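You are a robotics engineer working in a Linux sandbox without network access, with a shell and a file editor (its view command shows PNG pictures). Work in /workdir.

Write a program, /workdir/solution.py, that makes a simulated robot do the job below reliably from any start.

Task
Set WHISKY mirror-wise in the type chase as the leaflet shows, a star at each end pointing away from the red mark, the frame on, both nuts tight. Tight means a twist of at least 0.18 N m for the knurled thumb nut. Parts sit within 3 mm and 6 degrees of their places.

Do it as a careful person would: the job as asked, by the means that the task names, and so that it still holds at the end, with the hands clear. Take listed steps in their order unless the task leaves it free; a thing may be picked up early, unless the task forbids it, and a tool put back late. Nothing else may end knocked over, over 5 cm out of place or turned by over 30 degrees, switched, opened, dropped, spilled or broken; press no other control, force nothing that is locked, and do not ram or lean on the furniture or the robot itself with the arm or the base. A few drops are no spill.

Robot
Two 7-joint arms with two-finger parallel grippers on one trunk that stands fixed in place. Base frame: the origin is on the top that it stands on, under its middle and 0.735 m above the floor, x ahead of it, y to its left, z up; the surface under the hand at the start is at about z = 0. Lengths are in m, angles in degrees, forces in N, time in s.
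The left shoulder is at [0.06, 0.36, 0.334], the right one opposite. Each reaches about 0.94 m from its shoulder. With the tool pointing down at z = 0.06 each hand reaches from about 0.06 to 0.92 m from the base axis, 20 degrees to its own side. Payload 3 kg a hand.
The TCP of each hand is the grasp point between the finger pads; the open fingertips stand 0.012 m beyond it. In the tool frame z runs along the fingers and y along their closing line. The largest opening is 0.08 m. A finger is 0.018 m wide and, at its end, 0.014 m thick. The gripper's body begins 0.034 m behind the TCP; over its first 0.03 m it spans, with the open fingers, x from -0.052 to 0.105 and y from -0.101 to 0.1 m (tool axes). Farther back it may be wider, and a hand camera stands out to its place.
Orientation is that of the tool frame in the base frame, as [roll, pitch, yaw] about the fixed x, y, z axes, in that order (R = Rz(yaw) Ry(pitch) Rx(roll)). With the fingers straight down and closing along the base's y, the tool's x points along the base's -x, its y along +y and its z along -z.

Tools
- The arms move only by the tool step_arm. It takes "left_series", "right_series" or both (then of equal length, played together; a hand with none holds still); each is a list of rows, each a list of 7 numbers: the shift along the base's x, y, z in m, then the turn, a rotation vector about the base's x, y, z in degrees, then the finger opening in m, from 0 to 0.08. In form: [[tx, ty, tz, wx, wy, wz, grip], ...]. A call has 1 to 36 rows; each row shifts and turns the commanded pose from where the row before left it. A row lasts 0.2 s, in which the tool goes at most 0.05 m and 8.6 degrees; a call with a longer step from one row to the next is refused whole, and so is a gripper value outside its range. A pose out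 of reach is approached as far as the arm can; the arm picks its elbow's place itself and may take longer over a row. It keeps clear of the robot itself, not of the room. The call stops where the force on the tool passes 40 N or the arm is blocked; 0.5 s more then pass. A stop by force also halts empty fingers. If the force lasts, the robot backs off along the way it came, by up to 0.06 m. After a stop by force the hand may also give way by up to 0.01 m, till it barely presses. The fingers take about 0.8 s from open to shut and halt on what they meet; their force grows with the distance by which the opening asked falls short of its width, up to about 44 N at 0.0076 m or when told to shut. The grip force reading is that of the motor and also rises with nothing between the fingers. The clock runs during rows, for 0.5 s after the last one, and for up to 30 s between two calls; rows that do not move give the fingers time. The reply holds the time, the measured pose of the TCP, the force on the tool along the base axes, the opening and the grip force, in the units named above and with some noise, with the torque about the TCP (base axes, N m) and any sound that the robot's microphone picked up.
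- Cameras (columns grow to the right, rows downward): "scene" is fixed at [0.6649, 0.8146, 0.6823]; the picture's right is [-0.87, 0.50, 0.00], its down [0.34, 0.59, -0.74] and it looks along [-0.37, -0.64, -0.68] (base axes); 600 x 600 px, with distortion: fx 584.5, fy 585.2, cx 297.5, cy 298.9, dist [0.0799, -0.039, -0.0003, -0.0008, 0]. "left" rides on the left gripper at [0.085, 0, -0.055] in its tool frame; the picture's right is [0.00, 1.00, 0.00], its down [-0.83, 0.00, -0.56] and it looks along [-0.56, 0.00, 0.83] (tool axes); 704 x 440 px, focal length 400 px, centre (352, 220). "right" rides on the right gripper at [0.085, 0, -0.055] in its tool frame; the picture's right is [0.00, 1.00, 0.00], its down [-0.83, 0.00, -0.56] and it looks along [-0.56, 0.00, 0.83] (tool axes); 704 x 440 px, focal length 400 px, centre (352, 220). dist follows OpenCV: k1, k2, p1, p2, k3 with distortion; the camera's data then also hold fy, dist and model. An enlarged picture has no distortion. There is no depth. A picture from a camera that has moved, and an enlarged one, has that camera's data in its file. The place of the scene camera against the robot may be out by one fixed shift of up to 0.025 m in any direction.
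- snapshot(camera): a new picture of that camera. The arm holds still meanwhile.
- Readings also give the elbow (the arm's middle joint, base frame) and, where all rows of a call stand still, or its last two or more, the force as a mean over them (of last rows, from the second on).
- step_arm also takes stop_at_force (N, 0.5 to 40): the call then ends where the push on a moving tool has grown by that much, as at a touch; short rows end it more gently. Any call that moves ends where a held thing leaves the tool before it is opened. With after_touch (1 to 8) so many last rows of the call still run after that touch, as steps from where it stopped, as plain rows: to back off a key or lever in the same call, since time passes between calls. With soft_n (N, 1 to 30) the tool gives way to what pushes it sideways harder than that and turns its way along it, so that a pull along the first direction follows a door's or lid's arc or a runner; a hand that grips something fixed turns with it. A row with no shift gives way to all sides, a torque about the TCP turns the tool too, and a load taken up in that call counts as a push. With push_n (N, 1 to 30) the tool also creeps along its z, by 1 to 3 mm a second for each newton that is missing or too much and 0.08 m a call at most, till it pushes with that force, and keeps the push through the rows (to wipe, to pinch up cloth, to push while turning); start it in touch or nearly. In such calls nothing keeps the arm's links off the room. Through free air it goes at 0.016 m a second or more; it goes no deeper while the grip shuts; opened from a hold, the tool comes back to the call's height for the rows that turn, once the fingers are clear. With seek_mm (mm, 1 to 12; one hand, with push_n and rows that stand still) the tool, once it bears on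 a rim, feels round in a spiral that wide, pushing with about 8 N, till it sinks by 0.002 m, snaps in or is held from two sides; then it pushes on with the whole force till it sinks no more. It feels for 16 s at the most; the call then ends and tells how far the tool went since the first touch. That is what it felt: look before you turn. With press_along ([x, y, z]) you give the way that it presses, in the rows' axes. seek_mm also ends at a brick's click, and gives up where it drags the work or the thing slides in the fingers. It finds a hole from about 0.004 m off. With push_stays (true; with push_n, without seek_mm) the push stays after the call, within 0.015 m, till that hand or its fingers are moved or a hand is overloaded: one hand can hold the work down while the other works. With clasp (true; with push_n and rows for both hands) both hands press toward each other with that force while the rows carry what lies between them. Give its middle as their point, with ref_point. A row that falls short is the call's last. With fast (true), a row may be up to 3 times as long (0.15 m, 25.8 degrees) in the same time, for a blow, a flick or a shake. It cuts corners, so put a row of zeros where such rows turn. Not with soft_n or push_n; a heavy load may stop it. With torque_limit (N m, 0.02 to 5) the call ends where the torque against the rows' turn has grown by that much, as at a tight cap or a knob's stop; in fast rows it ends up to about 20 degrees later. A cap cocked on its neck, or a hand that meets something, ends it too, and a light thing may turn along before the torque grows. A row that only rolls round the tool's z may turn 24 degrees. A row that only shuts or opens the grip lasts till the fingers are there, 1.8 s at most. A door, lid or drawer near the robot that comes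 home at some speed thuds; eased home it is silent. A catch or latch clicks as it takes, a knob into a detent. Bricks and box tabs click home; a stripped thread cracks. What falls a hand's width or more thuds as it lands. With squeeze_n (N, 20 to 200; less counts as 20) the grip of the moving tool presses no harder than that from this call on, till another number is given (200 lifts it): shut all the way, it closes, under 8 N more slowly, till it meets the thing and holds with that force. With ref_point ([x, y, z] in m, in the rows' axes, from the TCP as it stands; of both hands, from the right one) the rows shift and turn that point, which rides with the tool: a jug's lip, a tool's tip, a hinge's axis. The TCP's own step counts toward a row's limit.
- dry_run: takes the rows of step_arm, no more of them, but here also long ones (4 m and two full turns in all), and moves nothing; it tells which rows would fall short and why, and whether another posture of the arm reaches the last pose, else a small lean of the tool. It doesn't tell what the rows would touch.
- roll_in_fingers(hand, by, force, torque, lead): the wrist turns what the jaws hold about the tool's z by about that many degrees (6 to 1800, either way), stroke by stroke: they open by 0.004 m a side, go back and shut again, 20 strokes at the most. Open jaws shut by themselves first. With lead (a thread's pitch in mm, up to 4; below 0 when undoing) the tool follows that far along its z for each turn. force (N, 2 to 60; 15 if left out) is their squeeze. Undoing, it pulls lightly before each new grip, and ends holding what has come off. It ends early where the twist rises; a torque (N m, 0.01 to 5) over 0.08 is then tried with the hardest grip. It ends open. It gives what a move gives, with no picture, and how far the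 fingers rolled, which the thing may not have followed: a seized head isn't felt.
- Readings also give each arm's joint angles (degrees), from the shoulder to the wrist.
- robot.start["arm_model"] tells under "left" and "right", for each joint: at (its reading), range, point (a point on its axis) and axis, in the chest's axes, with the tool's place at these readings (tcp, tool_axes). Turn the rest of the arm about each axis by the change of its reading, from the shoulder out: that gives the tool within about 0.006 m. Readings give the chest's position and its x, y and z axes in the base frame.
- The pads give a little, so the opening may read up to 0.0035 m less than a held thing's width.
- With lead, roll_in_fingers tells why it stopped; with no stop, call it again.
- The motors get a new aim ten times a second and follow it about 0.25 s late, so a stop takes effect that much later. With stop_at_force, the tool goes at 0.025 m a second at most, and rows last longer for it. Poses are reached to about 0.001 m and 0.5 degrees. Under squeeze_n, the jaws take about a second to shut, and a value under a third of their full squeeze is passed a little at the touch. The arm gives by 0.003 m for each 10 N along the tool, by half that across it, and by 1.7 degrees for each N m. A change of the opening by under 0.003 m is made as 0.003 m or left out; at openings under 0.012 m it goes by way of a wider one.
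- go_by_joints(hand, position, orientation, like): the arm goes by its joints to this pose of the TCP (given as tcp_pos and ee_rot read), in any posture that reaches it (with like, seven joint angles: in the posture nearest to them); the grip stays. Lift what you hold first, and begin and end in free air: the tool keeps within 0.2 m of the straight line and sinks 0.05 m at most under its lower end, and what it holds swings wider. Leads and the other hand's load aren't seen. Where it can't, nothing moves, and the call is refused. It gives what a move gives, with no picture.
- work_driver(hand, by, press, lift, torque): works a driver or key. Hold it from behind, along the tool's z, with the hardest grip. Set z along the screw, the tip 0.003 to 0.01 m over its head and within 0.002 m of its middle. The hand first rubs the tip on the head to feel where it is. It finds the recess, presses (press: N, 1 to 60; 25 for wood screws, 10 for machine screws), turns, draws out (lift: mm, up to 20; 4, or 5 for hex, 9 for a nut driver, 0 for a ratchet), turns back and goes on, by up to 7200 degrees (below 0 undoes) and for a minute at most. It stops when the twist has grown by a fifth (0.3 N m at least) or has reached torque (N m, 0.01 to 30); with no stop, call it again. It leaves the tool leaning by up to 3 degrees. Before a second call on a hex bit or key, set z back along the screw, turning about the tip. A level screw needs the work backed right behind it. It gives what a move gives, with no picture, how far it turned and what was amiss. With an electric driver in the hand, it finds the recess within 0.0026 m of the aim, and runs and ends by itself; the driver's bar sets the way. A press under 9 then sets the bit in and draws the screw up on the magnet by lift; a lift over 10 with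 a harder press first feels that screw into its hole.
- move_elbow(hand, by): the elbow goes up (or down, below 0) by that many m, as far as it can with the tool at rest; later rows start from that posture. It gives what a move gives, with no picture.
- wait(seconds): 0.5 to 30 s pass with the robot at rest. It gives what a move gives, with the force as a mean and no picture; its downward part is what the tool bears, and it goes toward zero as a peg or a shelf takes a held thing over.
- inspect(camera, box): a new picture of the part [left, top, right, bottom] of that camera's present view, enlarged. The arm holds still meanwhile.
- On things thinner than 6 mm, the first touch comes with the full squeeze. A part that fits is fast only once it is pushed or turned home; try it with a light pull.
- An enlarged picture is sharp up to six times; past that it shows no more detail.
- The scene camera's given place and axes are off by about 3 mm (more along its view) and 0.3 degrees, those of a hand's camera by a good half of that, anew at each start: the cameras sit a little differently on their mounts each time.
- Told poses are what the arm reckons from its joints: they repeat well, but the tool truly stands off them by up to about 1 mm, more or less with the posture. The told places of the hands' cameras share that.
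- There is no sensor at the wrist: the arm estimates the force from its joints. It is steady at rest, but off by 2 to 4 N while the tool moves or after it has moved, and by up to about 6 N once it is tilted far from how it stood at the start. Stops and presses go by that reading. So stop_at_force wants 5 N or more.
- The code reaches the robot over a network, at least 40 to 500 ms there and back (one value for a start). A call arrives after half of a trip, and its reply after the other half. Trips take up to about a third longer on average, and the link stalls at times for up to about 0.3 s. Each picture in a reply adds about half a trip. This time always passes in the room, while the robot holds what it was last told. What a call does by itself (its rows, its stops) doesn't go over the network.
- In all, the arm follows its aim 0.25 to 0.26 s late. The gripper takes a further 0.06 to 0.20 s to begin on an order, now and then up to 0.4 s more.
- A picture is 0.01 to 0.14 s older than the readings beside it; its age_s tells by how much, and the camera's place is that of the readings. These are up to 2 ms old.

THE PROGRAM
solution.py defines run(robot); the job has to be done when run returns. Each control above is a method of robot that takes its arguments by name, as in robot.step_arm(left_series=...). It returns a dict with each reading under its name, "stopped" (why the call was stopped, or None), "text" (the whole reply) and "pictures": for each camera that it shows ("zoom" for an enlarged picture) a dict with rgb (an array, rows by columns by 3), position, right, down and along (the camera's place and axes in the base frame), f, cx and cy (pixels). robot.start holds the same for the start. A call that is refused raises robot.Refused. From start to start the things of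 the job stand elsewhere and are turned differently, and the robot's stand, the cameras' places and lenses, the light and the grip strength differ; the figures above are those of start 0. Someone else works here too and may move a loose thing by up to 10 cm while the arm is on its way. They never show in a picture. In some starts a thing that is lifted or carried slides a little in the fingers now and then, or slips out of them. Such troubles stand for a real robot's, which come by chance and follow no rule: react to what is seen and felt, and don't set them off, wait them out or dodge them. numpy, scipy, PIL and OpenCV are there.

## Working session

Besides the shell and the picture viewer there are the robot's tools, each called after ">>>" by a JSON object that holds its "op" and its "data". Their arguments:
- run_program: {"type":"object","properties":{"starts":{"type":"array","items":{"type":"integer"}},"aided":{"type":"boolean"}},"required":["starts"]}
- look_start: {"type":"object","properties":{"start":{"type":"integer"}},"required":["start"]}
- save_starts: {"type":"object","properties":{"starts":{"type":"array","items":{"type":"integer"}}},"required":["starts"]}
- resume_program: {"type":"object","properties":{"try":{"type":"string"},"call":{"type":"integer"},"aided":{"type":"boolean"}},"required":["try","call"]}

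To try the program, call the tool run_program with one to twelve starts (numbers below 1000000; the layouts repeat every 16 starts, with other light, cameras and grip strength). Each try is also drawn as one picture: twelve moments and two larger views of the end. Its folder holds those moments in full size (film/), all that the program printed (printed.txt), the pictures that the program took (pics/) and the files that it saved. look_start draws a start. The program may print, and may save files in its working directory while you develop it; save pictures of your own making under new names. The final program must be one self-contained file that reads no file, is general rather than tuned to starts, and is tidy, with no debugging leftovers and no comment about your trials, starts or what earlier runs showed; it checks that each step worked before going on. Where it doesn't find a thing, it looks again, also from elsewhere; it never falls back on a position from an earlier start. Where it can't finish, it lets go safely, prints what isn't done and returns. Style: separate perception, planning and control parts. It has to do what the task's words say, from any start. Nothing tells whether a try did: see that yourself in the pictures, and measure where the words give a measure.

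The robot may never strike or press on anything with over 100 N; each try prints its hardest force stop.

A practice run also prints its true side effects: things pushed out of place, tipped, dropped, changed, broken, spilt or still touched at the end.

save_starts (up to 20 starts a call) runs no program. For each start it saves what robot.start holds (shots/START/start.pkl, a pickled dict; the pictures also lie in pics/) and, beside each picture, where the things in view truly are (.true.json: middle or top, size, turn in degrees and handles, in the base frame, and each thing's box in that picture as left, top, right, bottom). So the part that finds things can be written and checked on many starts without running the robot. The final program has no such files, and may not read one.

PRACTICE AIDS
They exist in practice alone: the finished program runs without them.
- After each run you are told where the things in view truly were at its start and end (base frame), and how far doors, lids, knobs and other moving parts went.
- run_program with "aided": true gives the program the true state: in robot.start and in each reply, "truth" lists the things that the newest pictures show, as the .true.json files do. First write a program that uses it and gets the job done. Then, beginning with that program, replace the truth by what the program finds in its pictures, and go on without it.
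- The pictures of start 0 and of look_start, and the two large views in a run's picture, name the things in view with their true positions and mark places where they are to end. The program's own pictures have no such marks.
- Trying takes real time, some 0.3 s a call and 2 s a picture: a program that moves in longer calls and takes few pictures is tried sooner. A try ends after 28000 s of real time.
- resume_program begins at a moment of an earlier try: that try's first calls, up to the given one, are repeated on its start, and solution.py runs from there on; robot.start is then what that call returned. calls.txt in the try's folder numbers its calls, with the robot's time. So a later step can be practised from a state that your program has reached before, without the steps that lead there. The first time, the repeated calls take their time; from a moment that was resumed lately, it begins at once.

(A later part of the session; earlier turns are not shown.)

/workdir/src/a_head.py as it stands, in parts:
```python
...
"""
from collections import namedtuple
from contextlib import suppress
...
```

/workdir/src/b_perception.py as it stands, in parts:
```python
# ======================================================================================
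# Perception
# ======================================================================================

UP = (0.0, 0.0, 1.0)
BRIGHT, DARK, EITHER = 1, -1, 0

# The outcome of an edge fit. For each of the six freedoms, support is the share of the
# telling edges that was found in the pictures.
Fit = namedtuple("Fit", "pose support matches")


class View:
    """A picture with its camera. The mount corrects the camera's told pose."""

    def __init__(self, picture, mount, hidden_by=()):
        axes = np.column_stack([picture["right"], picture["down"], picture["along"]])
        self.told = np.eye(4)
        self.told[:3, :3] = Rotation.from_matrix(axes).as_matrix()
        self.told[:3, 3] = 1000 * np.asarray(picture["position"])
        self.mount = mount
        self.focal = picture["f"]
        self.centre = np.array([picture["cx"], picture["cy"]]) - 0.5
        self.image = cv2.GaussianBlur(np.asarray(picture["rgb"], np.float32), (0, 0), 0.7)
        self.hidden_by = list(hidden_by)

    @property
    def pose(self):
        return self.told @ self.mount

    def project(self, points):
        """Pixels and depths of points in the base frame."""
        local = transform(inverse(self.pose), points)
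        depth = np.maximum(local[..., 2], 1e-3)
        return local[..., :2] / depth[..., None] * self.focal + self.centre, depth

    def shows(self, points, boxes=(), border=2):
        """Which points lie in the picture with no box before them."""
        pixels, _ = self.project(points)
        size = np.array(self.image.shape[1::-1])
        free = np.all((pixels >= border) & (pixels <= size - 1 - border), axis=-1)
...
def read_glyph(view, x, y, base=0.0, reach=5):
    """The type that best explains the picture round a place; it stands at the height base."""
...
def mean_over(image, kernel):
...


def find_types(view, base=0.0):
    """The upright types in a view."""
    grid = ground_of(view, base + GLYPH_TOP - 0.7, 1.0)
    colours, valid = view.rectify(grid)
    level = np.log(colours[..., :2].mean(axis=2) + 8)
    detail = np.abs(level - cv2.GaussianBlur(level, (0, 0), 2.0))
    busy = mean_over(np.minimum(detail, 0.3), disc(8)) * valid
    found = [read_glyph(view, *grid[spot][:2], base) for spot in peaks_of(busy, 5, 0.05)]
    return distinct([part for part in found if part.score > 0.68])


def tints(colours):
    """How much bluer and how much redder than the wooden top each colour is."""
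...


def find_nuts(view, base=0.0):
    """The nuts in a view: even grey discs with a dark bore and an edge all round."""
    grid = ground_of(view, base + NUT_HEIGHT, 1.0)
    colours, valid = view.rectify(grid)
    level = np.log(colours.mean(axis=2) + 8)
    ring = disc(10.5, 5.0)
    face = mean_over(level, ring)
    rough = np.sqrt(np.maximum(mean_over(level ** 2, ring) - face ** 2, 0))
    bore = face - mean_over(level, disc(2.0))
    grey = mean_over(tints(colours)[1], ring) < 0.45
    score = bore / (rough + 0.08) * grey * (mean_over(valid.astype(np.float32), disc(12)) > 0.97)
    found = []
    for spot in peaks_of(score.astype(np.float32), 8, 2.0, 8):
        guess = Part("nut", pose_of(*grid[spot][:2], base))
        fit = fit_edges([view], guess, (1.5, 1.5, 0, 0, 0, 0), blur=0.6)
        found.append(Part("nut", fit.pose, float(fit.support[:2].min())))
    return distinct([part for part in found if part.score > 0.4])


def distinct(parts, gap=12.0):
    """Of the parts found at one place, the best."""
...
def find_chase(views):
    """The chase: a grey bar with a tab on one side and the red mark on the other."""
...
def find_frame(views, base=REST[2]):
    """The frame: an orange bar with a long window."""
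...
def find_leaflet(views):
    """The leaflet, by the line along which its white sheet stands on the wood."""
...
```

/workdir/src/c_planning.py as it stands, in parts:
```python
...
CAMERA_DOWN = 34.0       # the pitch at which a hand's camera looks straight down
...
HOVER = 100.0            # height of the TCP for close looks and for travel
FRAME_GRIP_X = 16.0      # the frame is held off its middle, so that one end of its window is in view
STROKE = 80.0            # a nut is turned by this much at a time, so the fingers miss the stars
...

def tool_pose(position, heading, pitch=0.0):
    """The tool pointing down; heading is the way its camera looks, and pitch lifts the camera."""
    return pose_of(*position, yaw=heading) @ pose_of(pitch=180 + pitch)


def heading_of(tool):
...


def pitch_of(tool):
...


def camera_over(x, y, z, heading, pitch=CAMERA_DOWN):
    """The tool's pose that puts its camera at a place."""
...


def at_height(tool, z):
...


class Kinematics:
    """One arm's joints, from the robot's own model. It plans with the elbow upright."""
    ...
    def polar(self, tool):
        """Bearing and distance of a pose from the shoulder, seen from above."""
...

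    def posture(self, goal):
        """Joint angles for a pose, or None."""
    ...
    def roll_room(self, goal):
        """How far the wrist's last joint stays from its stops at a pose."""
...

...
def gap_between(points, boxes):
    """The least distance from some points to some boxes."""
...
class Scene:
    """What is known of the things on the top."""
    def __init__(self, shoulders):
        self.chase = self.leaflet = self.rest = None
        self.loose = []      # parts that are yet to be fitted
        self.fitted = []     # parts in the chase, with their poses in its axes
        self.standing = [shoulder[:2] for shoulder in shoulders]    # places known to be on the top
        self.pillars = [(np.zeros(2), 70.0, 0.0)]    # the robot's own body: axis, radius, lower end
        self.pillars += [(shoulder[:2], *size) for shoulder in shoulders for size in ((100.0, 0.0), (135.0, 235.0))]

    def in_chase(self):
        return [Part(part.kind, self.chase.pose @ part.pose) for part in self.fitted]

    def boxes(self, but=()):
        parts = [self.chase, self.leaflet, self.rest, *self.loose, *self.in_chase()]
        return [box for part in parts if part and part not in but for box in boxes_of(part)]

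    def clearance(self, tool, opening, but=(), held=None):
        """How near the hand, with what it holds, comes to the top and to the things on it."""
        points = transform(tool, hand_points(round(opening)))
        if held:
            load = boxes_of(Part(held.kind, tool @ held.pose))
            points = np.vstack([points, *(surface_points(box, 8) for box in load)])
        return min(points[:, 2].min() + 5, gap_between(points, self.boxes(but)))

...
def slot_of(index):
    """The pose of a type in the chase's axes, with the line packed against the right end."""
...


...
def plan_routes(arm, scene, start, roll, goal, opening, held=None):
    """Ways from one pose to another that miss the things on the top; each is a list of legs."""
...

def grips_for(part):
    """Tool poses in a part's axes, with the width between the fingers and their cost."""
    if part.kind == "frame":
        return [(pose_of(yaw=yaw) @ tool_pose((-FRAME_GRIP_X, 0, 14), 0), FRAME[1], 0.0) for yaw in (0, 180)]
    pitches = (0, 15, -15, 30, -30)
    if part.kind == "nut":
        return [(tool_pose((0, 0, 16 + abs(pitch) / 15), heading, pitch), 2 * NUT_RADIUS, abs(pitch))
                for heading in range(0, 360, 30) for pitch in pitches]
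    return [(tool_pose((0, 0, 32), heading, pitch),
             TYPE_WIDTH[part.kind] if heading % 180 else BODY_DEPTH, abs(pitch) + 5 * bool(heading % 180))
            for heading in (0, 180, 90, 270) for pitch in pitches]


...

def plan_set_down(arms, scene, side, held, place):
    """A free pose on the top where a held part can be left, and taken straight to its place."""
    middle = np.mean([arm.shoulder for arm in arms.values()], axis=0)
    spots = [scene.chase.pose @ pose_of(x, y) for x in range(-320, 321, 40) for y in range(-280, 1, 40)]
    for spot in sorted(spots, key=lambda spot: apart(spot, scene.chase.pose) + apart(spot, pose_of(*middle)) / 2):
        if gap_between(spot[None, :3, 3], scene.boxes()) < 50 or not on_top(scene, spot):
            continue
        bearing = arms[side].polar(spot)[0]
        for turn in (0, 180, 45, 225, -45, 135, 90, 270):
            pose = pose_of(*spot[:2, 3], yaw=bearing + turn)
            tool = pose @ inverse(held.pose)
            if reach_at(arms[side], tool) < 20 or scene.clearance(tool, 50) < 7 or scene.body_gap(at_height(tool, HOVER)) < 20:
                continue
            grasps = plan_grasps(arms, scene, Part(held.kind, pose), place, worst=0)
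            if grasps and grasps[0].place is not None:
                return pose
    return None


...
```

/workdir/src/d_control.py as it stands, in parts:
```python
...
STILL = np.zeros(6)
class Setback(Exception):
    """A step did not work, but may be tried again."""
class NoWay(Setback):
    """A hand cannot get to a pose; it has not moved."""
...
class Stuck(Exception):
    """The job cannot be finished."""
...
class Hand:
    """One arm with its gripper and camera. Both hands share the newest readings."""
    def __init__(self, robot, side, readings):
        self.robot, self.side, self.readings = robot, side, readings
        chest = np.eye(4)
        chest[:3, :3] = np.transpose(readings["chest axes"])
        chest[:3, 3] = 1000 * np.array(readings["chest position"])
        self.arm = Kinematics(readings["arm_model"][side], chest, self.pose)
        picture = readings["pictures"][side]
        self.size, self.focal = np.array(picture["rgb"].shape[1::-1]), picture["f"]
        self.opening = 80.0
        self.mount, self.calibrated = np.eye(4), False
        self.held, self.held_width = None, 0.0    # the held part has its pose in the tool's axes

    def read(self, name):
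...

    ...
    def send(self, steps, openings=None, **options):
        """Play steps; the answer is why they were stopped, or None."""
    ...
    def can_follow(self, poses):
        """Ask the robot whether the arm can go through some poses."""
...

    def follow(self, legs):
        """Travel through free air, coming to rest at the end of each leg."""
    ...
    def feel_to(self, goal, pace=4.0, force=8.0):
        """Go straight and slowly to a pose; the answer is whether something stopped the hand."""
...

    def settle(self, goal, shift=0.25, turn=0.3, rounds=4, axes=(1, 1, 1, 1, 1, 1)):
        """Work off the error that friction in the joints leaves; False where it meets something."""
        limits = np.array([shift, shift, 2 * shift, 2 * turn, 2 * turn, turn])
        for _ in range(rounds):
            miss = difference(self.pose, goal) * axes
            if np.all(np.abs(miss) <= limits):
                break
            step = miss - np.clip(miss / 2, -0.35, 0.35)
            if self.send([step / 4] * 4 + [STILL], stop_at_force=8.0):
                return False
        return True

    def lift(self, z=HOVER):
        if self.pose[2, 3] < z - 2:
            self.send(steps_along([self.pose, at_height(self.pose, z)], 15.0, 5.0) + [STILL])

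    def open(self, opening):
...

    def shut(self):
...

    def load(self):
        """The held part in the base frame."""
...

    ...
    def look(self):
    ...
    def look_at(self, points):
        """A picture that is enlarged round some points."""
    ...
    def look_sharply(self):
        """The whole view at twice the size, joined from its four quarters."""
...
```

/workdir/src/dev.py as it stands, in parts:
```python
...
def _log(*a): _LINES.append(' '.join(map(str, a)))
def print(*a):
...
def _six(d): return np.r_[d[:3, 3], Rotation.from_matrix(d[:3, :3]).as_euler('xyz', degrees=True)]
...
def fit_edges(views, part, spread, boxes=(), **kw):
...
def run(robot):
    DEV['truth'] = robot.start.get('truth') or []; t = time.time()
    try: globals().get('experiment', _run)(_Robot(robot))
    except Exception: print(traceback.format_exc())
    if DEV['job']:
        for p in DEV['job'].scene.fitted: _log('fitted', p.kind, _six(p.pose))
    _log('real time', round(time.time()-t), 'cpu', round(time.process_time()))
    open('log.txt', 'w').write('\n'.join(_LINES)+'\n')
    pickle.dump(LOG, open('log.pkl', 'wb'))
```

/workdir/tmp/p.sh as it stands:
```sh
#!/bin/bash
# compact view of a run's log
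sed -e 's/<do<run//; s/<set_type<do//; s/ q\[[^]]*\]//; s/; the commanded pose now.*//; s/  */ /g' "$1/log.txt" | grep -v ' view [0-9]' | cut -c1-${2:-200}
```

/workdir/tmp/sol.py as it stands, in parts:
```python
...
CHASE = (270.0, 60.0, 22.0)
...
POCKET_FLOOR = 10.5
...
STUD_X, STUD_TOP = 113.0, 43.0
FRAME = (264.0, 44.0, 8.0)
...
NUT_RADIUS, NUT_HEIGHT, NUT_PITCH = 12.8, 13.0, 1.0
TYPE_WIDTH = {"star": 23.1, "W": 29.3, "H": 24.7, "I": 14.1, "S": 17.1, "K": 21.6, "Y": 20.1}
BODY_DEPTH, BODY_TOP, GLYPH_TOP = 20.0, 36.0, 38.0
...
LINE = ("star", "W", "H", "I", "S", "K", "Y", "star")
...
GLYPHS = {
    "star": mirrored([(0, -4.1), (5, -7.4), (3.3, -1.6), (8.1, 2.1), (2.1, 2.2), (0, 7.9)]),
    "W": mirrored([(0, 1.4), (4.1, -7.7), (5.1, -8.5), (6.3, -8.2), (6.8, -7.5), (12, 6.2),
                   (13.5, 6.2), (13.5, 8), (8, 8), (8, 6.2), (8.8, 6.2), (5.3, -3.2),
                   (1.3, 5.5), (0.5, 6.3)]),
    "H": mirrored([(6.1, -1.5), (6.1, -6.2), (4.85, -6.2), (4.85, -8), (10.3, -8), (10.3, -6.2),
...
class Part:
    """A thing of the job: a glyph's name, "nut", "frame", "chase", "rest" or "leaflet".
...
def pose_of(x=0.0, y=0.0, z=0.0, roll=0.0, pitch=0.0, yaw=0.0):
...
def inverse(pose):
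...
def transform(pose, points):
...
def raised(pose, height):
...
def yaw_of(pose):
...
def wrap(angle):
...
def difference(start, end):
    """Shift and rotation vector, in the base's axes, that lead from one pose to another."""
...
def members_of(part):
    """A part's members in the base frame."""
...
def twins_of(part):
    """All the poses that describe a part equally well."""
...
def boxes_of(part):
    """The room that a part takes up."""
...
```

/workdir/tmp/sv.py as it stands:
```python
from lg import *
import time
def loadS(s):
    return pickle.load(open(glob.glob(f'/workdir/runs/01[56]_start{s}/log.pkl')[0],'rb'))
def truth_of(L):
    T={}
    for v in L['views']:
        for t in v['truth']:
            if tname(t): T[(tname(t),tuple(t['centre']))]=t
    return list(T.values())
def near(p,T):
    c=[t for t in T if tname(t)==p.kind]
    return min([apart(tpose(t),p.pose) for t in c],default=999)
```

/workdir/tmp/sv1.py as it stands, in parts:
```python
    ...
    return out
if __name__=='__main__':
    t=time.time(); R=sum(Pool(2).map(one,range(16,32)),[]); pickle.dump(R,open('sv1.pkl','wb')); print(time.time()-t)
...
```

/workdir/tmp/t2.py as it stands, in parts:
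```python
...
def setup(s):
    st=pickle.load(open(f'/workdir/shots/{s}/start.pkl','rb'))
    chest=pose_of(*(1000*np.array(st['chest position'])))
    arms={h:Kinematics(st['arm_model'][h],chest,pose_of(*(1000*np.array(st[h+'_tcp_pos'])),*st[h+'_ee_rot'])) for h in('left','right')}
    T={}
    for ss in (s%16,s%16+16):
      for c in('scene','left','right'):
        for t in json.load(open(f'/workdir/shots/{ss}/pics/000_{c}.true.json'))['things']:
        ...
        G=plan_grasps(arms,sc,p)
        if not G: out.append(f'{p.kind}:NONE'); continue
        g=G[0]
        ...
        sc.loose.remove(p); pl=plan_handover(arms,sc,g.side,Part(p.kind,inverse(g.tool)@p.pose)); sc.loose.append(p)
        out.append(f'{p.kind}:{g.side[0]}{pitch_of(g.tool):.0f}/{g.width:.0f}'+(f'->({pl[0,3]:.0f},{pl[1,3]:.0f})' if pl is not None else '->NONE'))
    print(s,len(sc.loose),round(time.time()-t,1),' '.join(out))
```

```bash
cd /workdir && python3 - <<'EOF'
def sub(f,a,b,n=1):
    s=open(f).read(); assert s.count(a)>=1,(f,a); open(f,'w').write(s.replace(a,b) if n==0 else s.replace(a,b,n))
def between(f,a,b,new):
    s=open(f).read(); i=s.index(a); j=s.index(b,i) if b else len(s); open(f,'w').write(s[:i]+new+s[j:])
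B='src/b_perception.py'
sub(B,'''    return distinct([part for part in found if part.score > 0.68])
''','''    fits = [(part, fit_edges([view], part, (1.5, 1.5, 0, 0, 0, 5), blur=0.35))
            for part in distinct(found) if part.score > 0.72]
    return [Part(part.kind, fit.pose, part.score + fit.support[:2].mean())
            for part, fit in fits if fit.support[:2].min() > 0.38]
''')
sub(B,'''    grey = mean_over(tints(colours)[1], ring) < 0.45
    score = bore / (rough + 0.08) * grey *''','''    grey = (mean_over(tints(colours)[0], ring) > -0.55) & (bore > 0.6) & (rough < 0.25)
    score = bore / (rough + 0.08) * grey *''')
sub(B,"if part.score > 0.4])","if part.score > 0.3])")
C='src/c_planning.py'
between(C,'FRAME_GRIP_X =','def tool_pose','''FRAME_GRIP_X = 22.0      # the frame is held off its middle, so that one end of its window is in view
STROKE = 80.0            # a nut is turned by this much at a time, so the fingers miss the stars
FINGER_WIDTH, FINGER_TIP = 18.0, 12.0

# A way to take a part: the hand, the part's pose, the tool's pose in the part's axes, the width
# between the fingers, and whether the part can go to its place as it is then held.
Grasp = namedtuple("Grasp", "side pose grip width direct")


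''')
between(C,'        self.fitted = []','        self.standing','')
between(C,'    def in_chase(self):','    def clearance','''    def boxes(self, but=()):
        parts = [self.chase, self.leaflet, self.rest, *self.loose]
        parts += members_of(self.chase) if self.chase else []
        return [box for part in parts if part and part not in but for box in boxes_of(part)]

''')
between(C,'def grips_for(part):','def plan_set_down','''def grips_for(kind):
    """Tool poses in a part's axes, the least leaning first, each with the width that it holds."""
    if kind == "frame":
        return [(pose_of(yaw=yaw) @ tool_pose((-FRAME_GRIP_X, 0, 14), 0), FRAME[1]) for yaw in (0, 180)]
    grips = []
    for pitch in (0, 15, -15, 30, -30, 45, -45):
        if kind == "nut":
            grips += [(tool_pose((0, 0, 16 + abs(pitch) / 15), heading, pitch), 2 * NUT_RADIUS)
                      for heading in (0, 180)]
            continue
        # The fingers must not stand out on the side where the type's neighbour will be.
        reach = FINGER_WIDTH / 2 + FINGER_TIP * np.sin(np.radians(abs(pitch))) + 1.7
        x = min(0.0, TYPE_WIDTH[kind] / 2 - reach) if abs(pitch) < 20 else 0.0
        grips += [(tool_pose((x, 0, 32), heading, pitch), BODY_DEPTH) for heading in (0, 180)]
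        grips += [(tool_pose((0, 0, 32), heading, pitch), TYPE_WIDTH[kind]) for heading in (90, 270)]
    return grips


def reach_at(arm, tool):
    """The joints' room at a pose and at the hovering height over it."""
    room = arm.room(tool)
    return min(room, arm.room(at_height(tool, HOVER))) if room > 0 else room


def room_to_fit(arm, kind, goal, grip):
    """The joints' room while a part that is held in some way is fitted at a pose."""
    if abs(grip[1, 1]) < 0.9 or abs(pitch_of(grip)) > (1 if kind == "nut" else 20):
        return -1.0
    turns = (-STROKE / 2, STROKE / 2) if kind == "nut" else (0,)
    return min(reach_at(arm, goal @ pose_of(yaw=turn) @ grip) for turn in turns)


def plan_grasps(arms, scene, part, place, most_lean=90.0):
    """The ways to take a part, best first; the best ones bring it straight to its place."""
    ranked = []
    for (grip, width), side in product(grips_for(part.kind), arms):
        lean = abs(pitch_of(grip))
        if lean > most_lean or (lean > 5 and sum(worth > 150 for worth, _ in ranked) > 1):
            break
        end_room = room_to_fit(arms[side], part.kind, scene.chase.pose @ place, grip)
        direct = end_room > 15
        for pose in twins_of(part):
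            tool = pose @ grip
            room = reach_at(arms[side], tool)
            if room < 4:
                continue
            gap = min(scene.clearance(at_height(tool, z), width + JAW_PLAY, but=(part, scene.rest))
                      for z in np.linspace(tool[2, 3], HOVER, 3))
            body_gap = min(scene.body_gap(tool), scene.body_gap(at_height(tool, HOVER)))
            if gap < 1.5 or body_gap < -40:
                continue
            worth = min(room, 30) / 2 + 3 * min(gap, 12) - lean + 8 * (side == "left")
            worth += min(body_gap, 20) - 150 * (body_gap < 0) - 5 * (abs(grip[1, 1]) < 0.9)
            worth += direct * (100 + min(end_room, 30) / 2)
            ranked.append((worth, Grasp(side, pose, grip, width, direct)))
    return [grasp for _, grasp in sorted(ranked, key=lambda pair: -pair[0])]


''')
sub(C,'FINGER_WIDTH, FINGER_TIP = 18.0, 12.0\n','JAW_PLAY = 18.0          # the fingers open by this much more than the part is wide\nFINGER_WIDTH, FINGER_TIP = 18.0, 12.0\n')
sub(C,'place, worst=0)','place, most_lean=1)')
sub(C,'grasps[0].place is not None','grasps[0].direct')
between('src/d_control.py','    def settle(','    def lift(','''    def settle(self, goal, shift=0.25, turn=0.3, rounds=4):
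        """Work off the error that friction in the joints leaves.

        The error that may stay is shift along the closing line and turn about the vertical;
        every other way it is twice as much.
        """
        limits = np.array([2 * shift, shift, 2 * shift, 2 * turn, 2 * turn, turn])
        level = pose_of(yaw=heading_of(goal))[:3, :3]
        for _ in range(rounds):
            miss = difference(self.pose, goal)
            if np.all(np.abs(miss.reshape(2, 3) @ level).ravel() <= limits):
                break
            step = miss - np.clip(miss / 2, -0.35, 0.35)
            if self.send([step / 4] * 4 + [STILL], stop_at_force=8.0):
                break

''')
open('src/e_job.py','w').write('''# ======================================================================================
# The job
# ======================================================================================

PARKING = {"left": (50.0, 420.0, 450.0), "right": (25.0, 330.0, 480.0)}    # bearing, radius, height
SURVEY = [(260, 150, -45), (380, 270, -45), (500, 390, -45)]
TRIES = 5


def corners_of(part, margin=0.0):
    return np.vstack([transform(box.pose, list(product(*zip(box.low - margin, box.high + margin))))
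                      for box in boxes_of(part)])


def all_boxes(parts):
    return [box for part in parts for box in boxes_of(part)]


class Job:
    def __init__(self, robot):
        readings = dict(robot.start)
        self.hands = {side: Hand(robot, side, readings) for side in ("left", "right")}
        self.arms = {side: hand.arm for side, hand in self.hands.items()}
        self.scene = Scene([arm.shoulder for arm in self.arms.values()])
        self.working = "right"

    # ---- Getting about

    def travel(self, hand, goal, then=()):
        """Go to a pose by a free way, from which the arm can also go on to some further poses."""
        routes = plan_routes(hand.arm, self.scene, hand.pose, hand.read("joint angles")[6], goal,
                             max(hand.width, hand.opening), hand.held)
        for legs in islice(routes, 4):
            if hand.can_follow([pose for leg in legs for pose in leg[1:]] + list(then)):
                return hand.follow(legs)
        raise NoWay(f"the {hand.side} hand has no free way")

    def park(self, hand):
        bearing, radius, height = PARKING[hand.side]
        spot = pose_of(*hand.arm.shoulder[:2], height, yaw=bearing) @ pose_of(x=radius)
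        self.travel(hand, tool_pose(spot[:3, 3], bearing))

    def use(self, side):
        """Make room for one hand by parking the other."""
        if self.working != side:
            self.park(self.hands[self.working])
            self.working = side
        return self.hands[side]

    # ---- Looking

    def survey(self):
        hand = self.use("left")
        hand.opening, views = 80.0, []
        for x, y, heading in SURVEY:
            self.travel(hand, camera_over(x, y, 450, heading))
            views.append(hand.look_sharply())
        self.travel(hand, camera_over(380, 270, 450, -45, 0))
        views.append(hand.look())
        scene = self.scene
        scene.leaflet = scene.leaflet or find_leaflet(views)
        members = scene.chase.members if scene.chase else ()
        scene.chase = replace(find_chase(views), members=members)
        frame = find_frame(views)
        scene.rest = scene.rest or Part("rest", at_height(frame.pose, 0))
        found = [part for view in views[:3] for part in find_types(view) + find_nuts(view)]
        scene.loose = []
        found = [part for part in found if gap_between(part.pose[None, :3, 3], scene.boxes()) > 8]
        scene.loose = distinct(found) + [frame]
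        scene.standing += [part.pose[:2, 3] for part in scene.loose]

    def calibrate(self, hand):
        """Find how the camera sits on the hand, from looks at the chase as the wrist turns."""
        chase = self.scene.chase
        spots = [transform(chase.pose, (x, 0, HOVER)) for x in (0, 40, 80)]
        spot = max(spots, key=lambda spot: min(30, hand.arm.room(tool_pose(spot, hand.arm.polar(chase.pose)[0]))))
        across = max((yaw_of(chase.pose) + 90, yaw_of(chase.pose) - 90),
                     key=lambda heading: min(hand.arm.roll_room(tool_pose(spot, heading + turn)) for turn in (-70, 0, 70)))
        headings = [across + turn for turn in (-70, 0, 70)]
        fits = []
        for heading in headings:
            self.travel(hand, tool_pose(spot, heading))
            fits.append(fit_edges([hand.look()], Part("chase", chase.pose), (9, 9, 3, 0.5, 0.5, 1.5),
                                  all_boxes(members_of(chase))))
        hand.mount, chase.pose, scatter = calibrate([Fit(chase.pose, None, fit.matches) for fit in fits], hand.mount)
        hand.calibrated = True

    def measure_chase(self, hand, view, with_members=False):
        """The chase's pose as the arm reckons it in its present posture."""
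        chase, hidden = self.scene.chase, boxes_of(hand.load()) if hand.held else []
        if not with_members:
            chase, hidden = Part("chase", chase.pose), hidden + all_boxes(members_of(chase))
        fit = fit_edges([view], chase, (4, 4, 1.5, 0, 0, 1.5), hidden)
        if fit.support[1] < 0.3:
            raise Setback("the chase is not where it was")
        self.scene.chase.pose = at_height(fit.pose, 0)
        return fit.pose

    def measure_load(self, hand, view):
        """Find how the held part sits in the fingers; it may slide and turn between the pads."""
        spread = {"frame": (4, 1.5, 2, 0.5, 3, 1), "nut": (4, 1.5, 3, 0, 6, 0)}.get(hand.held.kind, (4, 1.5, 4, 0, 6, 0))
        if abs(hand.held.pose[1, 1]) < 0.7:
            spread = np.array(spread)[[1, 0, 2, 4, 3, 5]]
        fit = fit_edges([view], hand.load(), spread)
        if min(fit.support[:2]) < 0.3:
            raise Setback(f"the {hand.held.kind} has moved in the fingers")
        hand.held.pose = inverse(hand.pose) @ fit.pose

    def measure_loose(self, hand, part):
        """The exact pose of a loose part that the hand hovers over."""
        view = hand.look_at(corners_of(part, 12))
        guess = part
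        if part.kind in GLYPHS:
            guess = read_glyph(view, *part.pose[:2, 3], reach=12)
            if guess.kind != part.kind or guess.score < 0.6:
                raise Setback(f"the {part.kind} is not where it was")
            guess.pose = min(twins_of(guess), key=lambda pose: abs(wrap(yaw_of(pose) - yaw_of(part.pose))))
        spread = {"nut": (12, 12, 0, 0, 0, 0), "frame": (9, 9, 0, 0, 0, 2)}.get(part.kind, (2, 2, 0, 0, 0, 6))
        fit = fit_edges([view], guess, spread)
        if min(fit.support[:2]) < 0.25:
            raise Setback(f"the {part.kind} is not where it was")
        return fit.pose

    def measure_member(self, hand, view, chase, member):
        """A part's pose in the chase, or None if it is not near the given one."""
        others = [other for other in self.scene.chase.members if other is not member]
        hidden = boxes_of(Part("chase", chase)) + all_boxes(members_of(Part("chase", chase, members=others)))
        fit = fit_edges([view], Part(member.kind, chase @ member.pose), (3, 2, 0, 0, 0, 3), hidden)
        return inverse(chase) @ fit.pose if fit.support[1] > 0.3 else None

    # ---- Taking parts

    def take(self, part, grasp):
        hand = self.use(grasp.side)
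        if not hand.calibrated:
            self.calibrate(hand)
        hand.opening = grasp.width + JAW_PLAY
        tool = grasp.pose @ grasp.grip
        self.travel(hand, at_height(tool, HOVER), then=[tool])
        part.pose = self.measure_loose(hand, Part(part.kind, grasp.pose))
        tool = part.pose @ grasp.grip
        hand.follow([[hand.pose, at_height(tool, 70)]])
        if hand.feel_to(tool, 5.0, 10.0):
            raise Setback(f"the fingers met something beside the {part.kind}")
        hand.settle(tool, 0.4, 0.6, 2)
        hand.shut()
        if abs(hand.width - grasp.width) > 2.0:
            hand.open(grasp.width + JAW_PLAY)
            raise Setback(f"the fingers did not get the {part.kind}")
        hand.held, hand.held_width = Part(part.kind, inverse(grasp.grip)), hand.width
        self.scene.loose.remove(part)
        hand.lift()
        return hand

    def set_down(self, hand, place):
        pose = plan_set_down(self.arms, self.scene, hand.side, hand.held, place)
        if pose is None:
            raise Stuck(f"there is no room to set the {hand.held.kind} down")
        self.travel(hand, at_height(pose @ inverse(hand.held.pose), HOVER))
        self.measure_load(hand, hand.look())
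        tool, kind = pose @ inverse(hand.held.pose), hand.held.kind
        hand.follow([[hand.pose, raised(tool, 15)]])
        hand.feel_to(raised(tool, -0.5), 2.0)
        pose = at_height(hand.load().pose, 0)
        hand.open(hand.width + 16)
        self.scene.loose.append(Part(kind, pose_of(*pose[:2, 3], yaw=yaw_of(pose))))
        hand.lift()

    def fetch(self, kind, place):
        """Get a part into a hand, and bring it over its place in the chase."""
        for _ in range(3):
            parts = sorted((part for part in self.scene.loose if part.kind == kind), key=lambda part: -part.score)
            parts = sorted(parts[:2 if kind in ("star", "nut") else 1], key=lambda part: part.pose[1, 3] * np.sign(place[0, 3]))
            plans = [[(part, grasp) for grasp in plan_grasps(self.arms, self.scene, part, place)] for part in parts]
            plans = sorted(filter(None, plans), key=lambda plan: not plan[0][1].direct)
            for part, grasp in chain(*plans):
                with suppress(NoWay):
                    hand = self.take(part, grasp)
                    break
            else:
                raise Setback(f"no {kind} was found that a hand can take")
            if grasp.direct:
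                self.travel(hand, at_height(self.scene.chase.pose @ place @ grasp.grip, HOVER))
                return hand
            self.set_down(hand, place)
        raise Setback(f"the {kind} could not be taken squarely")

    def aim(self, hand, place):
        """Look at the load and at the chase; the answer is the tool's pose that seats the load."""
        view = hand.look()
        self.measure_load(hand, view)
        chase = self.measure_chase(hand, view, with_members=hand.held.kind == "frame")
        return chase @ place @ inverse(hand.held.pose)

    def shifted(self, tool, x=0.0, z=0.0):
        """A pose moved along the chase and upward."""
        return pose_of(*self.scene.chase.pose[:3, :3] @ (x, 0, z)) @ tool

    def let_go(self, hand, place):
        """Release the load, and check from above that it sits in its place."""
        member = Part(hand.held.kind, place)
        hand.open(hand.width + 14)
        hand.lift()
        view = hand.look()
        self.scene.chase.members += (member,)
        chase = self.measure_chase(hand, view)
        for part in self.scene.chase.members[-1:]:
            part.pose = self.measure_member(hand, view, chase, part)

    # ---- The steps

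    def set_type(self, index):
        kind, place = LINE[index], slot_of(index)
        hand = self.fetch(kind, place)
        last = index == len(LINE) - 1
        gap, rim = 0.6 if last else 1.5, CHASE[2] - POCKET_FLOOR + 2.5
        tool = self.aim(hand, place)
        if hand.feel_to(self.shifted(tool, -3.5, rim), 5.0):
            raise Setback(f"the {kind} met something over the chase")
        tool = self.aim(hand, place)
        hand.feel_to(self.shifted(tool, -gap, rim), 1.0)
        hand.settle(self.shifted(tool, -gap, rim), 0.4)
        if hand.feel_to(self.shifted(tool, -gap, 1), 1.5):
            raise Setback(f"the {kind} does not go into the pocket")
        hand.settle(self.shifted(tool, -gap, 0.3), 0.25, rounds=6)
        if not last:
            hand.feel_to(self.shifted(tool, 0.7, 0), 0.6)
        self.let_go(hand, place)

    def check_line(self):
        hand = self.hands[self.working]
        chase = self.scene.chase
        heading = yaw_of(chase.pose) + 180 * (abs(wrap(heading_of(hand.pose) - yaw_of(chase.pose))) > 90)
        hand.opening = 80.0
        self.travel(hand, tool_pose(chase.pose[:3, 3] + (0, 0, HOVER + 10), heading) @ pose_of(x=FRAME_GRIP_X))
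        view = hand.look()
        pose = self.measure_chase(hand, view)
        for member in chase.members:
            member.pose = self.measure_member(hand, view, pose, member)

    def set_frame(self):
        place = pose_of(0.4, 0, CHASE[2])
        hand = self.fetch("frame", place)
        over = POCKET_FLOOR + GLYPH_TOP - CHASE[2]
        tool = self.aim(hand, place)
        if hand.feel_to(raised(tool, over + 3), 5.0):
            raise Setback("the frame met something over the chase")
        for _ in range(4):
            tool = self.aim(hand, place)
            hand.settle(raised(tool, over), 0.2, 0.15, 8)
            hand.feel_to(raised(tool, -1), 1.5)
            if hand.pose[2, 3] < tool[2, 3] + 1.5:
                return self.let_go(hand, place)
            hand.feel_to(raised(tool, over + 1), 3.0, 20.0)
        raise Setback("the frame does not go over the types")

    def set_nut(self, side):
        place = pose_of(side * STUD_X, 0, CHASE[2] + FRAME[2])
        hand = self.fetch("nut", place)
        tool = self.aim(hand, place)
        over = STUD_TOP - place[2, 3] + 1.5
        hand.feel_to(raised(tool, over + 18), 5.0)
        tool = self.aim(hand, place)
        raise Stuck("stop here")

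    def do(self):
        self.survey()
        for index in range(len(LINE)):
            self.set_type(index)
        self.check_line()
        self.set_frame()
        for side in (1, -1):
            self.set_nut(side)
        self.park(self.hands[self.working])


def run(robot):
    Job(robot).do()
''')
sub('src/dev.py',"DEV['job'].scene.fitted","DEV['job'].scene.chase.members if DEV['job'].scene.chase else ()")
sub('src/dev.py',"_log('fitted', p.kind, _six(p.pose))","_log('fitted', p.kind, p.pose is not None and _six(p.pose))")
EOF
python3 build.py dev; cat > tmp/t2b.py <<'EOF'
from sv import *
import json
from multiprocessing import Pool
def setup(s):
    st=pickle.load(open(f'/workdir/shots/{s}/start.pkl','rb'))
    chest=pose_of(*(1000*np.array(st['chest position'])))
    arms={h:Kinematics(st['arm_model'][h],chest,pose_of(*(1000*np.array(st[h+'_tcp_pos'])),*st[h+'_ee_rot'])) for h in('left','right')}
    return arms,Scene([a.shoulder for a in arms.values()])
def scene(s):
    try: return pickle.load(open(f'/workdir/tmp/scene{s}.pkl','rb'))
    except FileNotFoundError: pass
    L=loadS(s); V=[view(L,i) for i in range(4)]; arms,sc=setup(s); t=time.time()
    sc.leaflet=find_leaflet(V); sc.chase=find_chase(V); fr=find_frame(V); sc.rest=Part('rest',at_height(fr.pose,0))
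    found=[p for v in V[:3] for p in find_types(v)+find_nuts(v)]
    found=[p for p in found if gap_between(p.pose[None,:3,3],sc.boxes())>8]
    sc.loose=distinct(found)+[fr]; sc.standing+=[p.pose[:2,3] for p in sc.loose]
    T=truth_of(L); print(s,round(time.time()-t),' '.join(f'{p.kind}[{p.score:.2f}]{near(p,T):.0f}' for p in [sc.chase,sc.leaflet]+sc.loose),flush=True)
    pickle.dump((arms,sc),open(f'/workdir/tmp/scene{s}.pkl','wb')); return arms,sc
def one(s):
    arms,sc=scene(s); t=time.time(); out=[]
    jobs=[(k,slot_of(i)) for i,k in enumerate(LINE)]+[('frame',pose_of(z=22)),('nut',pose_of(113,0,30)),('nut',pose_of(-113,0,30))]
    for k,place in jobs:
        c=[p for p in sc.loose if p.kind==k]
        if not c: out.append(k+':MISSING'); continue
        p=min(c,key=lambda p:p.pose[1,3])
        G=plan_grasps(arms,sc,p,place); sc.loose.remove(p)
        if not G: out.append(f'{p.kind}:NONE'); continue
        g=G[0]; o=f'{p.kind}:{g.side[0]}{pitch_of(g.grip):.0f}'.replace('-0','0')
        if not g.direct:
            pl=plan_set_down(arms,sc,g.side,Part(p.kind,inverse(g.grip)),place)
            o+=f'/{g.width:.0f}'+(f'->({pl[0,3]:.0f},{pl[1,3]:.0f})' if pl is not None else '->NONE')
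        out.append(o); sc.chase.members+=(Part(k,place),)
    return f"{s} {time.time()-t:.0f}s "+' '.join(out)
if __name__=='__main__':
    print('\n'.join(Pool(2).map(one,range(16,32))))
EOF
cd tmp; OMP_NUM_THREADS=1 python3 t2b.py
```

```text
built 1512 lines
16 13 chase[0.89]2 leaflet[0.99]5 H[1.72]3 Y[1.69]4 I[1.68]3 W[1.65]3 K[1.64]3 star[1.63]4 S[1.63]3 star[1.59]3 nut[0.62]4 nut[0.58]4 frame[0.55]2
18 14 chase[0.88]3 leaflet[0.99]6 H[1.77]5 S[1.77]3 K[1.76]3 I[1.75]4 W[1.74]4 Y[1.74]3 star[1.73]4 star[1.72]3 nut[0.57]3 nut[0.46]3 frame[0.73]3
19 15 chase[0.86]0 leaflet[0.96]3 W[1.81]0 S[1.75]1 K[1.74]2 H[1.73]1 star[1.70]0 star[1.68]1 Y[1.64]1 I[1.63]0 nut[0.55]1 nut[0.39]2 frame[0.80]1
17 22 chase[0.88]2 leaflet[0.98]8 W[1.74]3 H[1.72]2 K[1.72]2 I[1.72]3 Y[1.71]2 star[1.71]2 S[1.70]2 star[1.70]3 nut[0.50]1 nut[0.44]2 frame[0.77]2
20 14 chase[0.89]3 leaflet[0.99]9 star[1.81]3 K[1.75]3 W[1.73]3 Y[1.72]3 I[1.70]3 H[1.70]3 S[1.66]4 nut[0.54]5 nut[0.53]4 frame[0.69]3
22 15 chase[0.87]3 leaflet[0.97]3 S[1.90]2 H[1.88]3 star[1.79]2 Y[1.77]2 W[1.73]3 I[1.73]3 star[1.72]2 K[1.72]3 nut[0.59]4 nut[0.49]2 frame[0.78]3
23 15 chase[0.85]0 leaflet[1.00]5 I[1.74]1 Y[1.72]1 H[1.70]1 W[1.68]2 S[1.68]1 star[1.64]1 K[1.63]1 star[1.62]1 nut[0.56]1 nut[0.54]1 frame[0.69]1
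21 16 chase[0.89]2 leaflet[0.95]6 Y[1.76]2 W[1.73]1 star[1.69]2 I[1.67]2 H[1.66]2 S[1.66]1 star[1.65]1 nut[0.57]2 nut[0.55]3 frame[0.71]3
24 14 chase[0.85]4 leaflet[0.95]9 W[1.81]4 star[1.75]4 K[1.74]4 S[1.73]4 I[1.71]4 H[1.68]4 Y[1.67]4 star[1.63]168 nut[0.60]4 frame[0.77]3
26 16 chase[0.85]2 leaflet[0.96]4 K[1.85]2 S[1.76]2 H[1.76]2 star[1.76]1 Y[1.72]2 star[1.71]2 I[1.71]2 W[1.67]1 nut[0.61]3 nut[0.48]2 frame[0.73]2
25 16 chase[0.88]4 leaflet[0.98]9 S[1.76]5 H[1.70]4 K[1.68]4 W[1.66]3 Y[1.64]4 star[1.64]4 I[1.59]6 star[1.56]5 nut[0.58]7 nut[0.53]4 frame[0.68]3
27 22 chase[0.88]1 leaflet[0.99]5 I[1.73]0 star[1.73]1 W[1.69]1 H[1.69]2 Y[1.69]1 star[1.68]1 S[1.65]2 K[1.65]3 nut[0.47]1 nut[0.42]1 frame[0.76]1
28 19 chase[0.89]1 leaflet[1.00]9 W[1.76]2 S[1.75]2 I[1.75]999 K[1.73]1 Y[1.72]2 star[1.72]2 H[1.70]3 star[1.68]205 nut[0.53]4 nut[0.51]2 frame[0.77]2
30 14 chase[0.87]3 leaflet[0.99]4 star[1.83]3 S[1.77]3 Y[1.77]3 W[1.76]3 K[1.73]3 star[1.73]3 I[1.70]3 H[1.69]3 nut[0.64]4 nut[0.52]4 frame[0.66]3
29 16 chase[0.87]1 leaflet[0.97]4 K[1.84]1 star[1.78]2 W[1.77]1 star[1.76]1 H[1.72]1 S[1.72]3 Y[1.69]1 I[1.67]1 nut[0.63]1 nut[0.56]0 frame[0.65]2
31 14 chase[0.85]1 leaflet[0.99]9 S[1.83]2 W[1.82]2 I[1.77]2 Y[1.74]999 H[1.71]2 K[1.70]2 star[1.68]2 star[1.68]3 nut[0.61]2 nut[0.58]3 frame[0.58]1
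16 3s star:r30/23->(251,100) W:r0 H:r0 I:l0 S:r0 K:l0 Y:r-15 star:l0 frame:l0 nut:l0 nut:r0
17 3s star:r0 W:l0 H:r0 I:l0 S:l0 K:l0 Y:r15 star:l0 frame:l0 nut:l0 nut:l0
18 3s star:r0/23->(244,93) W:r0 H:r-30/25->(244,93) I:r0 S:r0 K:l0 Y:r0 star:l0 frame:l0 nut:l0 nut:l0
19 6s star:r0 W:l0 H:l0 I:l0 S:l0 K:l0 Y:l45/20->(260,131) star:l0 frame:l0 nut:r0 nut:l0
20 14s star:r0 W:l0 H:r-15/25->(361,326) I:r-15 S:r-15/17->(361,326) K:l0 Y:r-30/20->(245,275) star:MISSING frame:l0 nut:l0 nut:r0/26->(266,133)
21 3s star:r0 W:r0 H:r-15 I:l0 S:r0 K:MISSING Y:r0 star:r0 frame:l0 nut:l0 nut:l0
22 2s star:r0 W:r-15 H:r0 I:l0 S:r0 K:l0 Y:l15 star:l0 frame:l0 nut:l0 nut:l0
23 3s star:r0 W:l0 H:r0 I:l0 S:l15 K:l0 Y:r-30/20->(390,334) star:l0 frame:l0 nut:l0 nut:l0
24 3s star:r0 W:r0 H:l0/25->(181,27) I:l0 S:r0 K:r0 Y:r0 star:l45/20->(154,113) frame:l0 nut:l0 nut:MISSING
25 3s star:r-15/23->(242,197) W:r0 H:l0 I:r0 S:r15 K:l0 Y:r-30/20->(298,253) star:l15 frame:l0 nut:l0 nut:l0
26 2s star:r0 W:r0 H:l0 I:r0 S:r0 K:l0 Y:r0 star:l15 frame:l0 nut:l0 nut:l0
27 5s star:r0 W:r-15 H:r-15 I:r0 S:r0 K:l0 Y:r-15 star:l15 frame:l0 nut:l0 nut:l0
28 2s star:r0 W:r0 H:r0 I:r0 S:r-15 K:l0 Y:r0 star:l0 frame:l0 nut:r0 nut:r0
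29 2s star:r0 W:r0 H:r0/25->(237,196) I:r15 S:r0 K:l0 Y:r0 star:l0 frame:l0 nut:l0 nut:l0
30 2s star:r0 W:r-15 H:r0 I:r0 S:r0 K:l0 Y:r0 star:l0 frame:l0 nut:l0 nut:l0
31 2s star:r-15 W:r0 H:r0 I:r0 S:r0 K:l0 Y:r0 star:l0 frame:l0 nut:r0 nut:l0
```

```bash
cd /workdir && cat > tmp/ed.py <<'EOF'
import os; os.chdir('/workdir')
A,B,C,D,E,V=['src/'+n for n in('a_head.py','b_perception.py','c_planning.py','d_control.py','e_job.py','dev.py')]
def sub(f,a,b,n=1):
    s=open(f).read(); assert s.count(a)>=1,(f,a); open(f,'w').write(s.replace(a,b) if n==0 else s.replace(a,b,n))
def between(f,a,b,new):
    s=open(f).read(); i=s.index(a); j=s.index(b,i) if b else len(s); open(f,'w').write(s[:i]+new+s[j:])
EOF
PYTHONPATH=tmp python3 - <<'EOF'
from ed import *
sub(A,'from collections import namedtuple','from collections import Counter, namedtuple')
between(E,'SURVEY = [','TRIES','''
# Places for a hand's camera, high over the top: the hand, x, y, heading and pitch. The first
# four are always visited, the others while something is missing.
SURVEY = [("left", 380, 270, -45, 0), ("left", 260, 150, -45, CAMERA_DOWN),
          ("left", 380, 270, -45, CAMERA_DOWN), ("left", 500, 390, -45, CAMERA_DOWN),
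          ("left", 370, 540, 20, CAMERA_DOWN), ("right", 250, -60, 55, CAMERA_DOWN),
          ("right", 290, 200, 70, CAMERA_DOWN), ("left", 580, 500, 15, CAMERA_DOWN),
          ("left", 200, 640, 60, CAMERA_DOWN)]
''')
between(E,'    def survey(self):','    def calibrate','''    def survey(self):
        """Look over the top till all that is still needed has been found."""
        scene, views, found = self.scene, [], []
        members = scene.chase.members if scene.chase else ()
        wanted = Counter(LINE + ("frame", "nut", "nut")) - Counter(part.kind for part in members)
        chase = frame = None
        for side, x, y, heading, pitch in SURVEY:
            hand = self.use(side)
            hand.opening = 80.0
            self.travel(hand, camera_over(x, y, 450, heading, pitch))
            views.append(hand.look_sharply() if pitch else hand.look())
            found += find_types(views[-1]) + find_nuts(views[-1]) if pitch else []
            if len(views) < 4:
                continue
            scene.leaflet = scene.leaflet or find_leaflet(views)
            chase = chase or find_chase(views)
            frame = frame or (find_frame(views) if wanted["frame"] else None)
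            if chase:
                scene.chase = replace(chase, members=members)
            if frame:
                scene.rest = scene.rest or Part("rest", at_height(frame.pose, 0))
            scene.loose = [frame] if frame else []
            scene.loose += distinct([part for part in found
                                     if gap_between(part.pose[None, :3, 3], scene.boxes()) > 8])
            if chase and scene.leaflet and not wanted - Counter(part.kind for part in scene.loose):
                break
        if not (chase and scene.leaflet):
            raise Stuck("the chase or the leaflet was not found")
        scene.standing += [part.pose[:2, 3] for part in scene.loose]

''')
EOF
python3 build.py dev
```

```text
built 1529 lines
```

>>> {"op": "run_program", "data": {"starts": [1], "aided": true}}

```text
start 1: the program ran to its end; ended at 95 s after 60 calls; force stops 0; side effects: pressed on wallx+ with the arm or base; picture: runs/017_start1/film.png
truly, at the start (base frame, m): steel type chase middle [0.466, 0.295, 0.022], turned -135.0 degrees; brass star type middle [0.276, 0.34, 0.019], turned -99.0 degrees; brass letter y type middle [0.29, 0.236, 0.019], turned -129.0 degrees; brass letter k type middle [0.66, 0.487, 0.019], turned -132.0 degrees; brass letter s type middle [0.381, 0.332, 0.019], turned 126.0 degrees; brass letter i type middle [0.485, 0.523, 0.019], turned 15.0 degrees; brass letter h type middle [0.285, 0.177, 0.019], turned -56.0 degrees; brass letter w type middle [0.405, 0.398, 0.019], turned -29.0 degrees; brass star type middle [0.5, 0.438, 0.019], turned 162.0 degrees; orange clamp frame middle [0.604, 0.272, 0.018], turned -136.0 degrees; knurled thumb nut middle [0.352, 0.174, 0.007], turned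 -46.0 degrees; knurled thumb nut middle [0.356, 0.109, 0.007], turned -162.0 degrees; strap stamp leaflet middle [0.701, 0.123, 0.133], turned -131.0 degrees; small carton of rivets middle [0.543, -0.178, 0.025], turned -131.0 degrees; small carton of burrs middle [0.488, -0.234, 0.033], turned -136.0 degrees; frame rest middle [0.604, 0.272, 0.007], turned -136.0 degrees
truly, at the end (base frame, m): steel type chase middle [0.466, 0.295, 0.022], turned -135.0 degrees; brass star type middle [0.405, 0.249, 0.03], turned -135.0 degrees; brass letter y type middle [0.29, 0.236, 0.019], turned -129.0 degrees; brass letter k type middle [0.66, 0.487, 0.019], turned -132.0 degrees; brass letter s type middle [0.381, 0.332, 0.019], turned 126.0 degrees; brass letter i type middle [0.485, 0.523, 0.019], turned 15.0 degrees; brass letter h type middle [0.285, 0.177, 0.019], turned -56.0 degrees; brass letter w type middle [0.405, 0.398, 0.019], turned -29.0 degrees; brass star type middle [0.5, 0.438, 0.019], turned 162.0 degrees; orange clamp frame middle [0.604, 0.272, 0.018], turned -136.0 degrees; knurled thumb nut middle [0.352, 0.174, 0.007], turned -46.0 degrees; knurled thumb nut middle [0.356, 0.109, 0.007], turned -162.0 degrees; frame rest middle [0.604, 0.272, 0.007], turned -136.0 degrees; strap stamp leaflet middle [0.701, 0.123, 0.133], turned -131.0 degrees; small carton of rivets middle [0.543, -0.178, 0.025], turned -131.0 degrees; small carton of burrs middle [0.488, -0.234, 0.033], turned -136.0 degrees
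Traceback (most recent call last):
  File "solution.py", line 1523, in run
    try: globals().get('experiment', _run)(_Robot(robot))
         ~~~~~~~~~~~~~~~~~~~~~~~~~~~~~~~~~^^^^^^^^^^^^^^^
  File "solution.py", line 1434, in run
    Job(robot).do()
    ~~~~~~~~~~~~~^^
  File "solution.py", line 1425, in do
    self.set_type(index)
    ~~~~~~~~~~~~~^^^^^^^
  File "solution.py", line 1370, in set_type
    hand = self.fetch(kind, place)
  File "solution.py", line 1334, in fetch
    hand = self.take(part, grasp)
  File "solution.py", line 1290, in take
    hand = self.use(grasp.side)
  File "solution.py", line 1192, in use
    self.park(self.hands[self.working])
    ~~~~~~~~~^^^^^^^^^^^^^^^^^^^^^^^^^^
  File "solution.py", line 1187, in park
    self.travel(hand, tool_pose(spot[:3, 3], bearing))
    ~~~~~~~~~~~^^^^^^^^^^^^^^^^^^^^^^^^^^^^^^^^^^^^^^^
  File "solution.py", line 1181, in travel
    return hand.follow(legs)
           ~~~~~~~~~~~^^^^^^
  File "solution.py", line 1074, in follow
    raise Setback(f"the {self.side} hand did not get where it was to go")
<run_path>.Setback: the right hand did not get where it was to go
```

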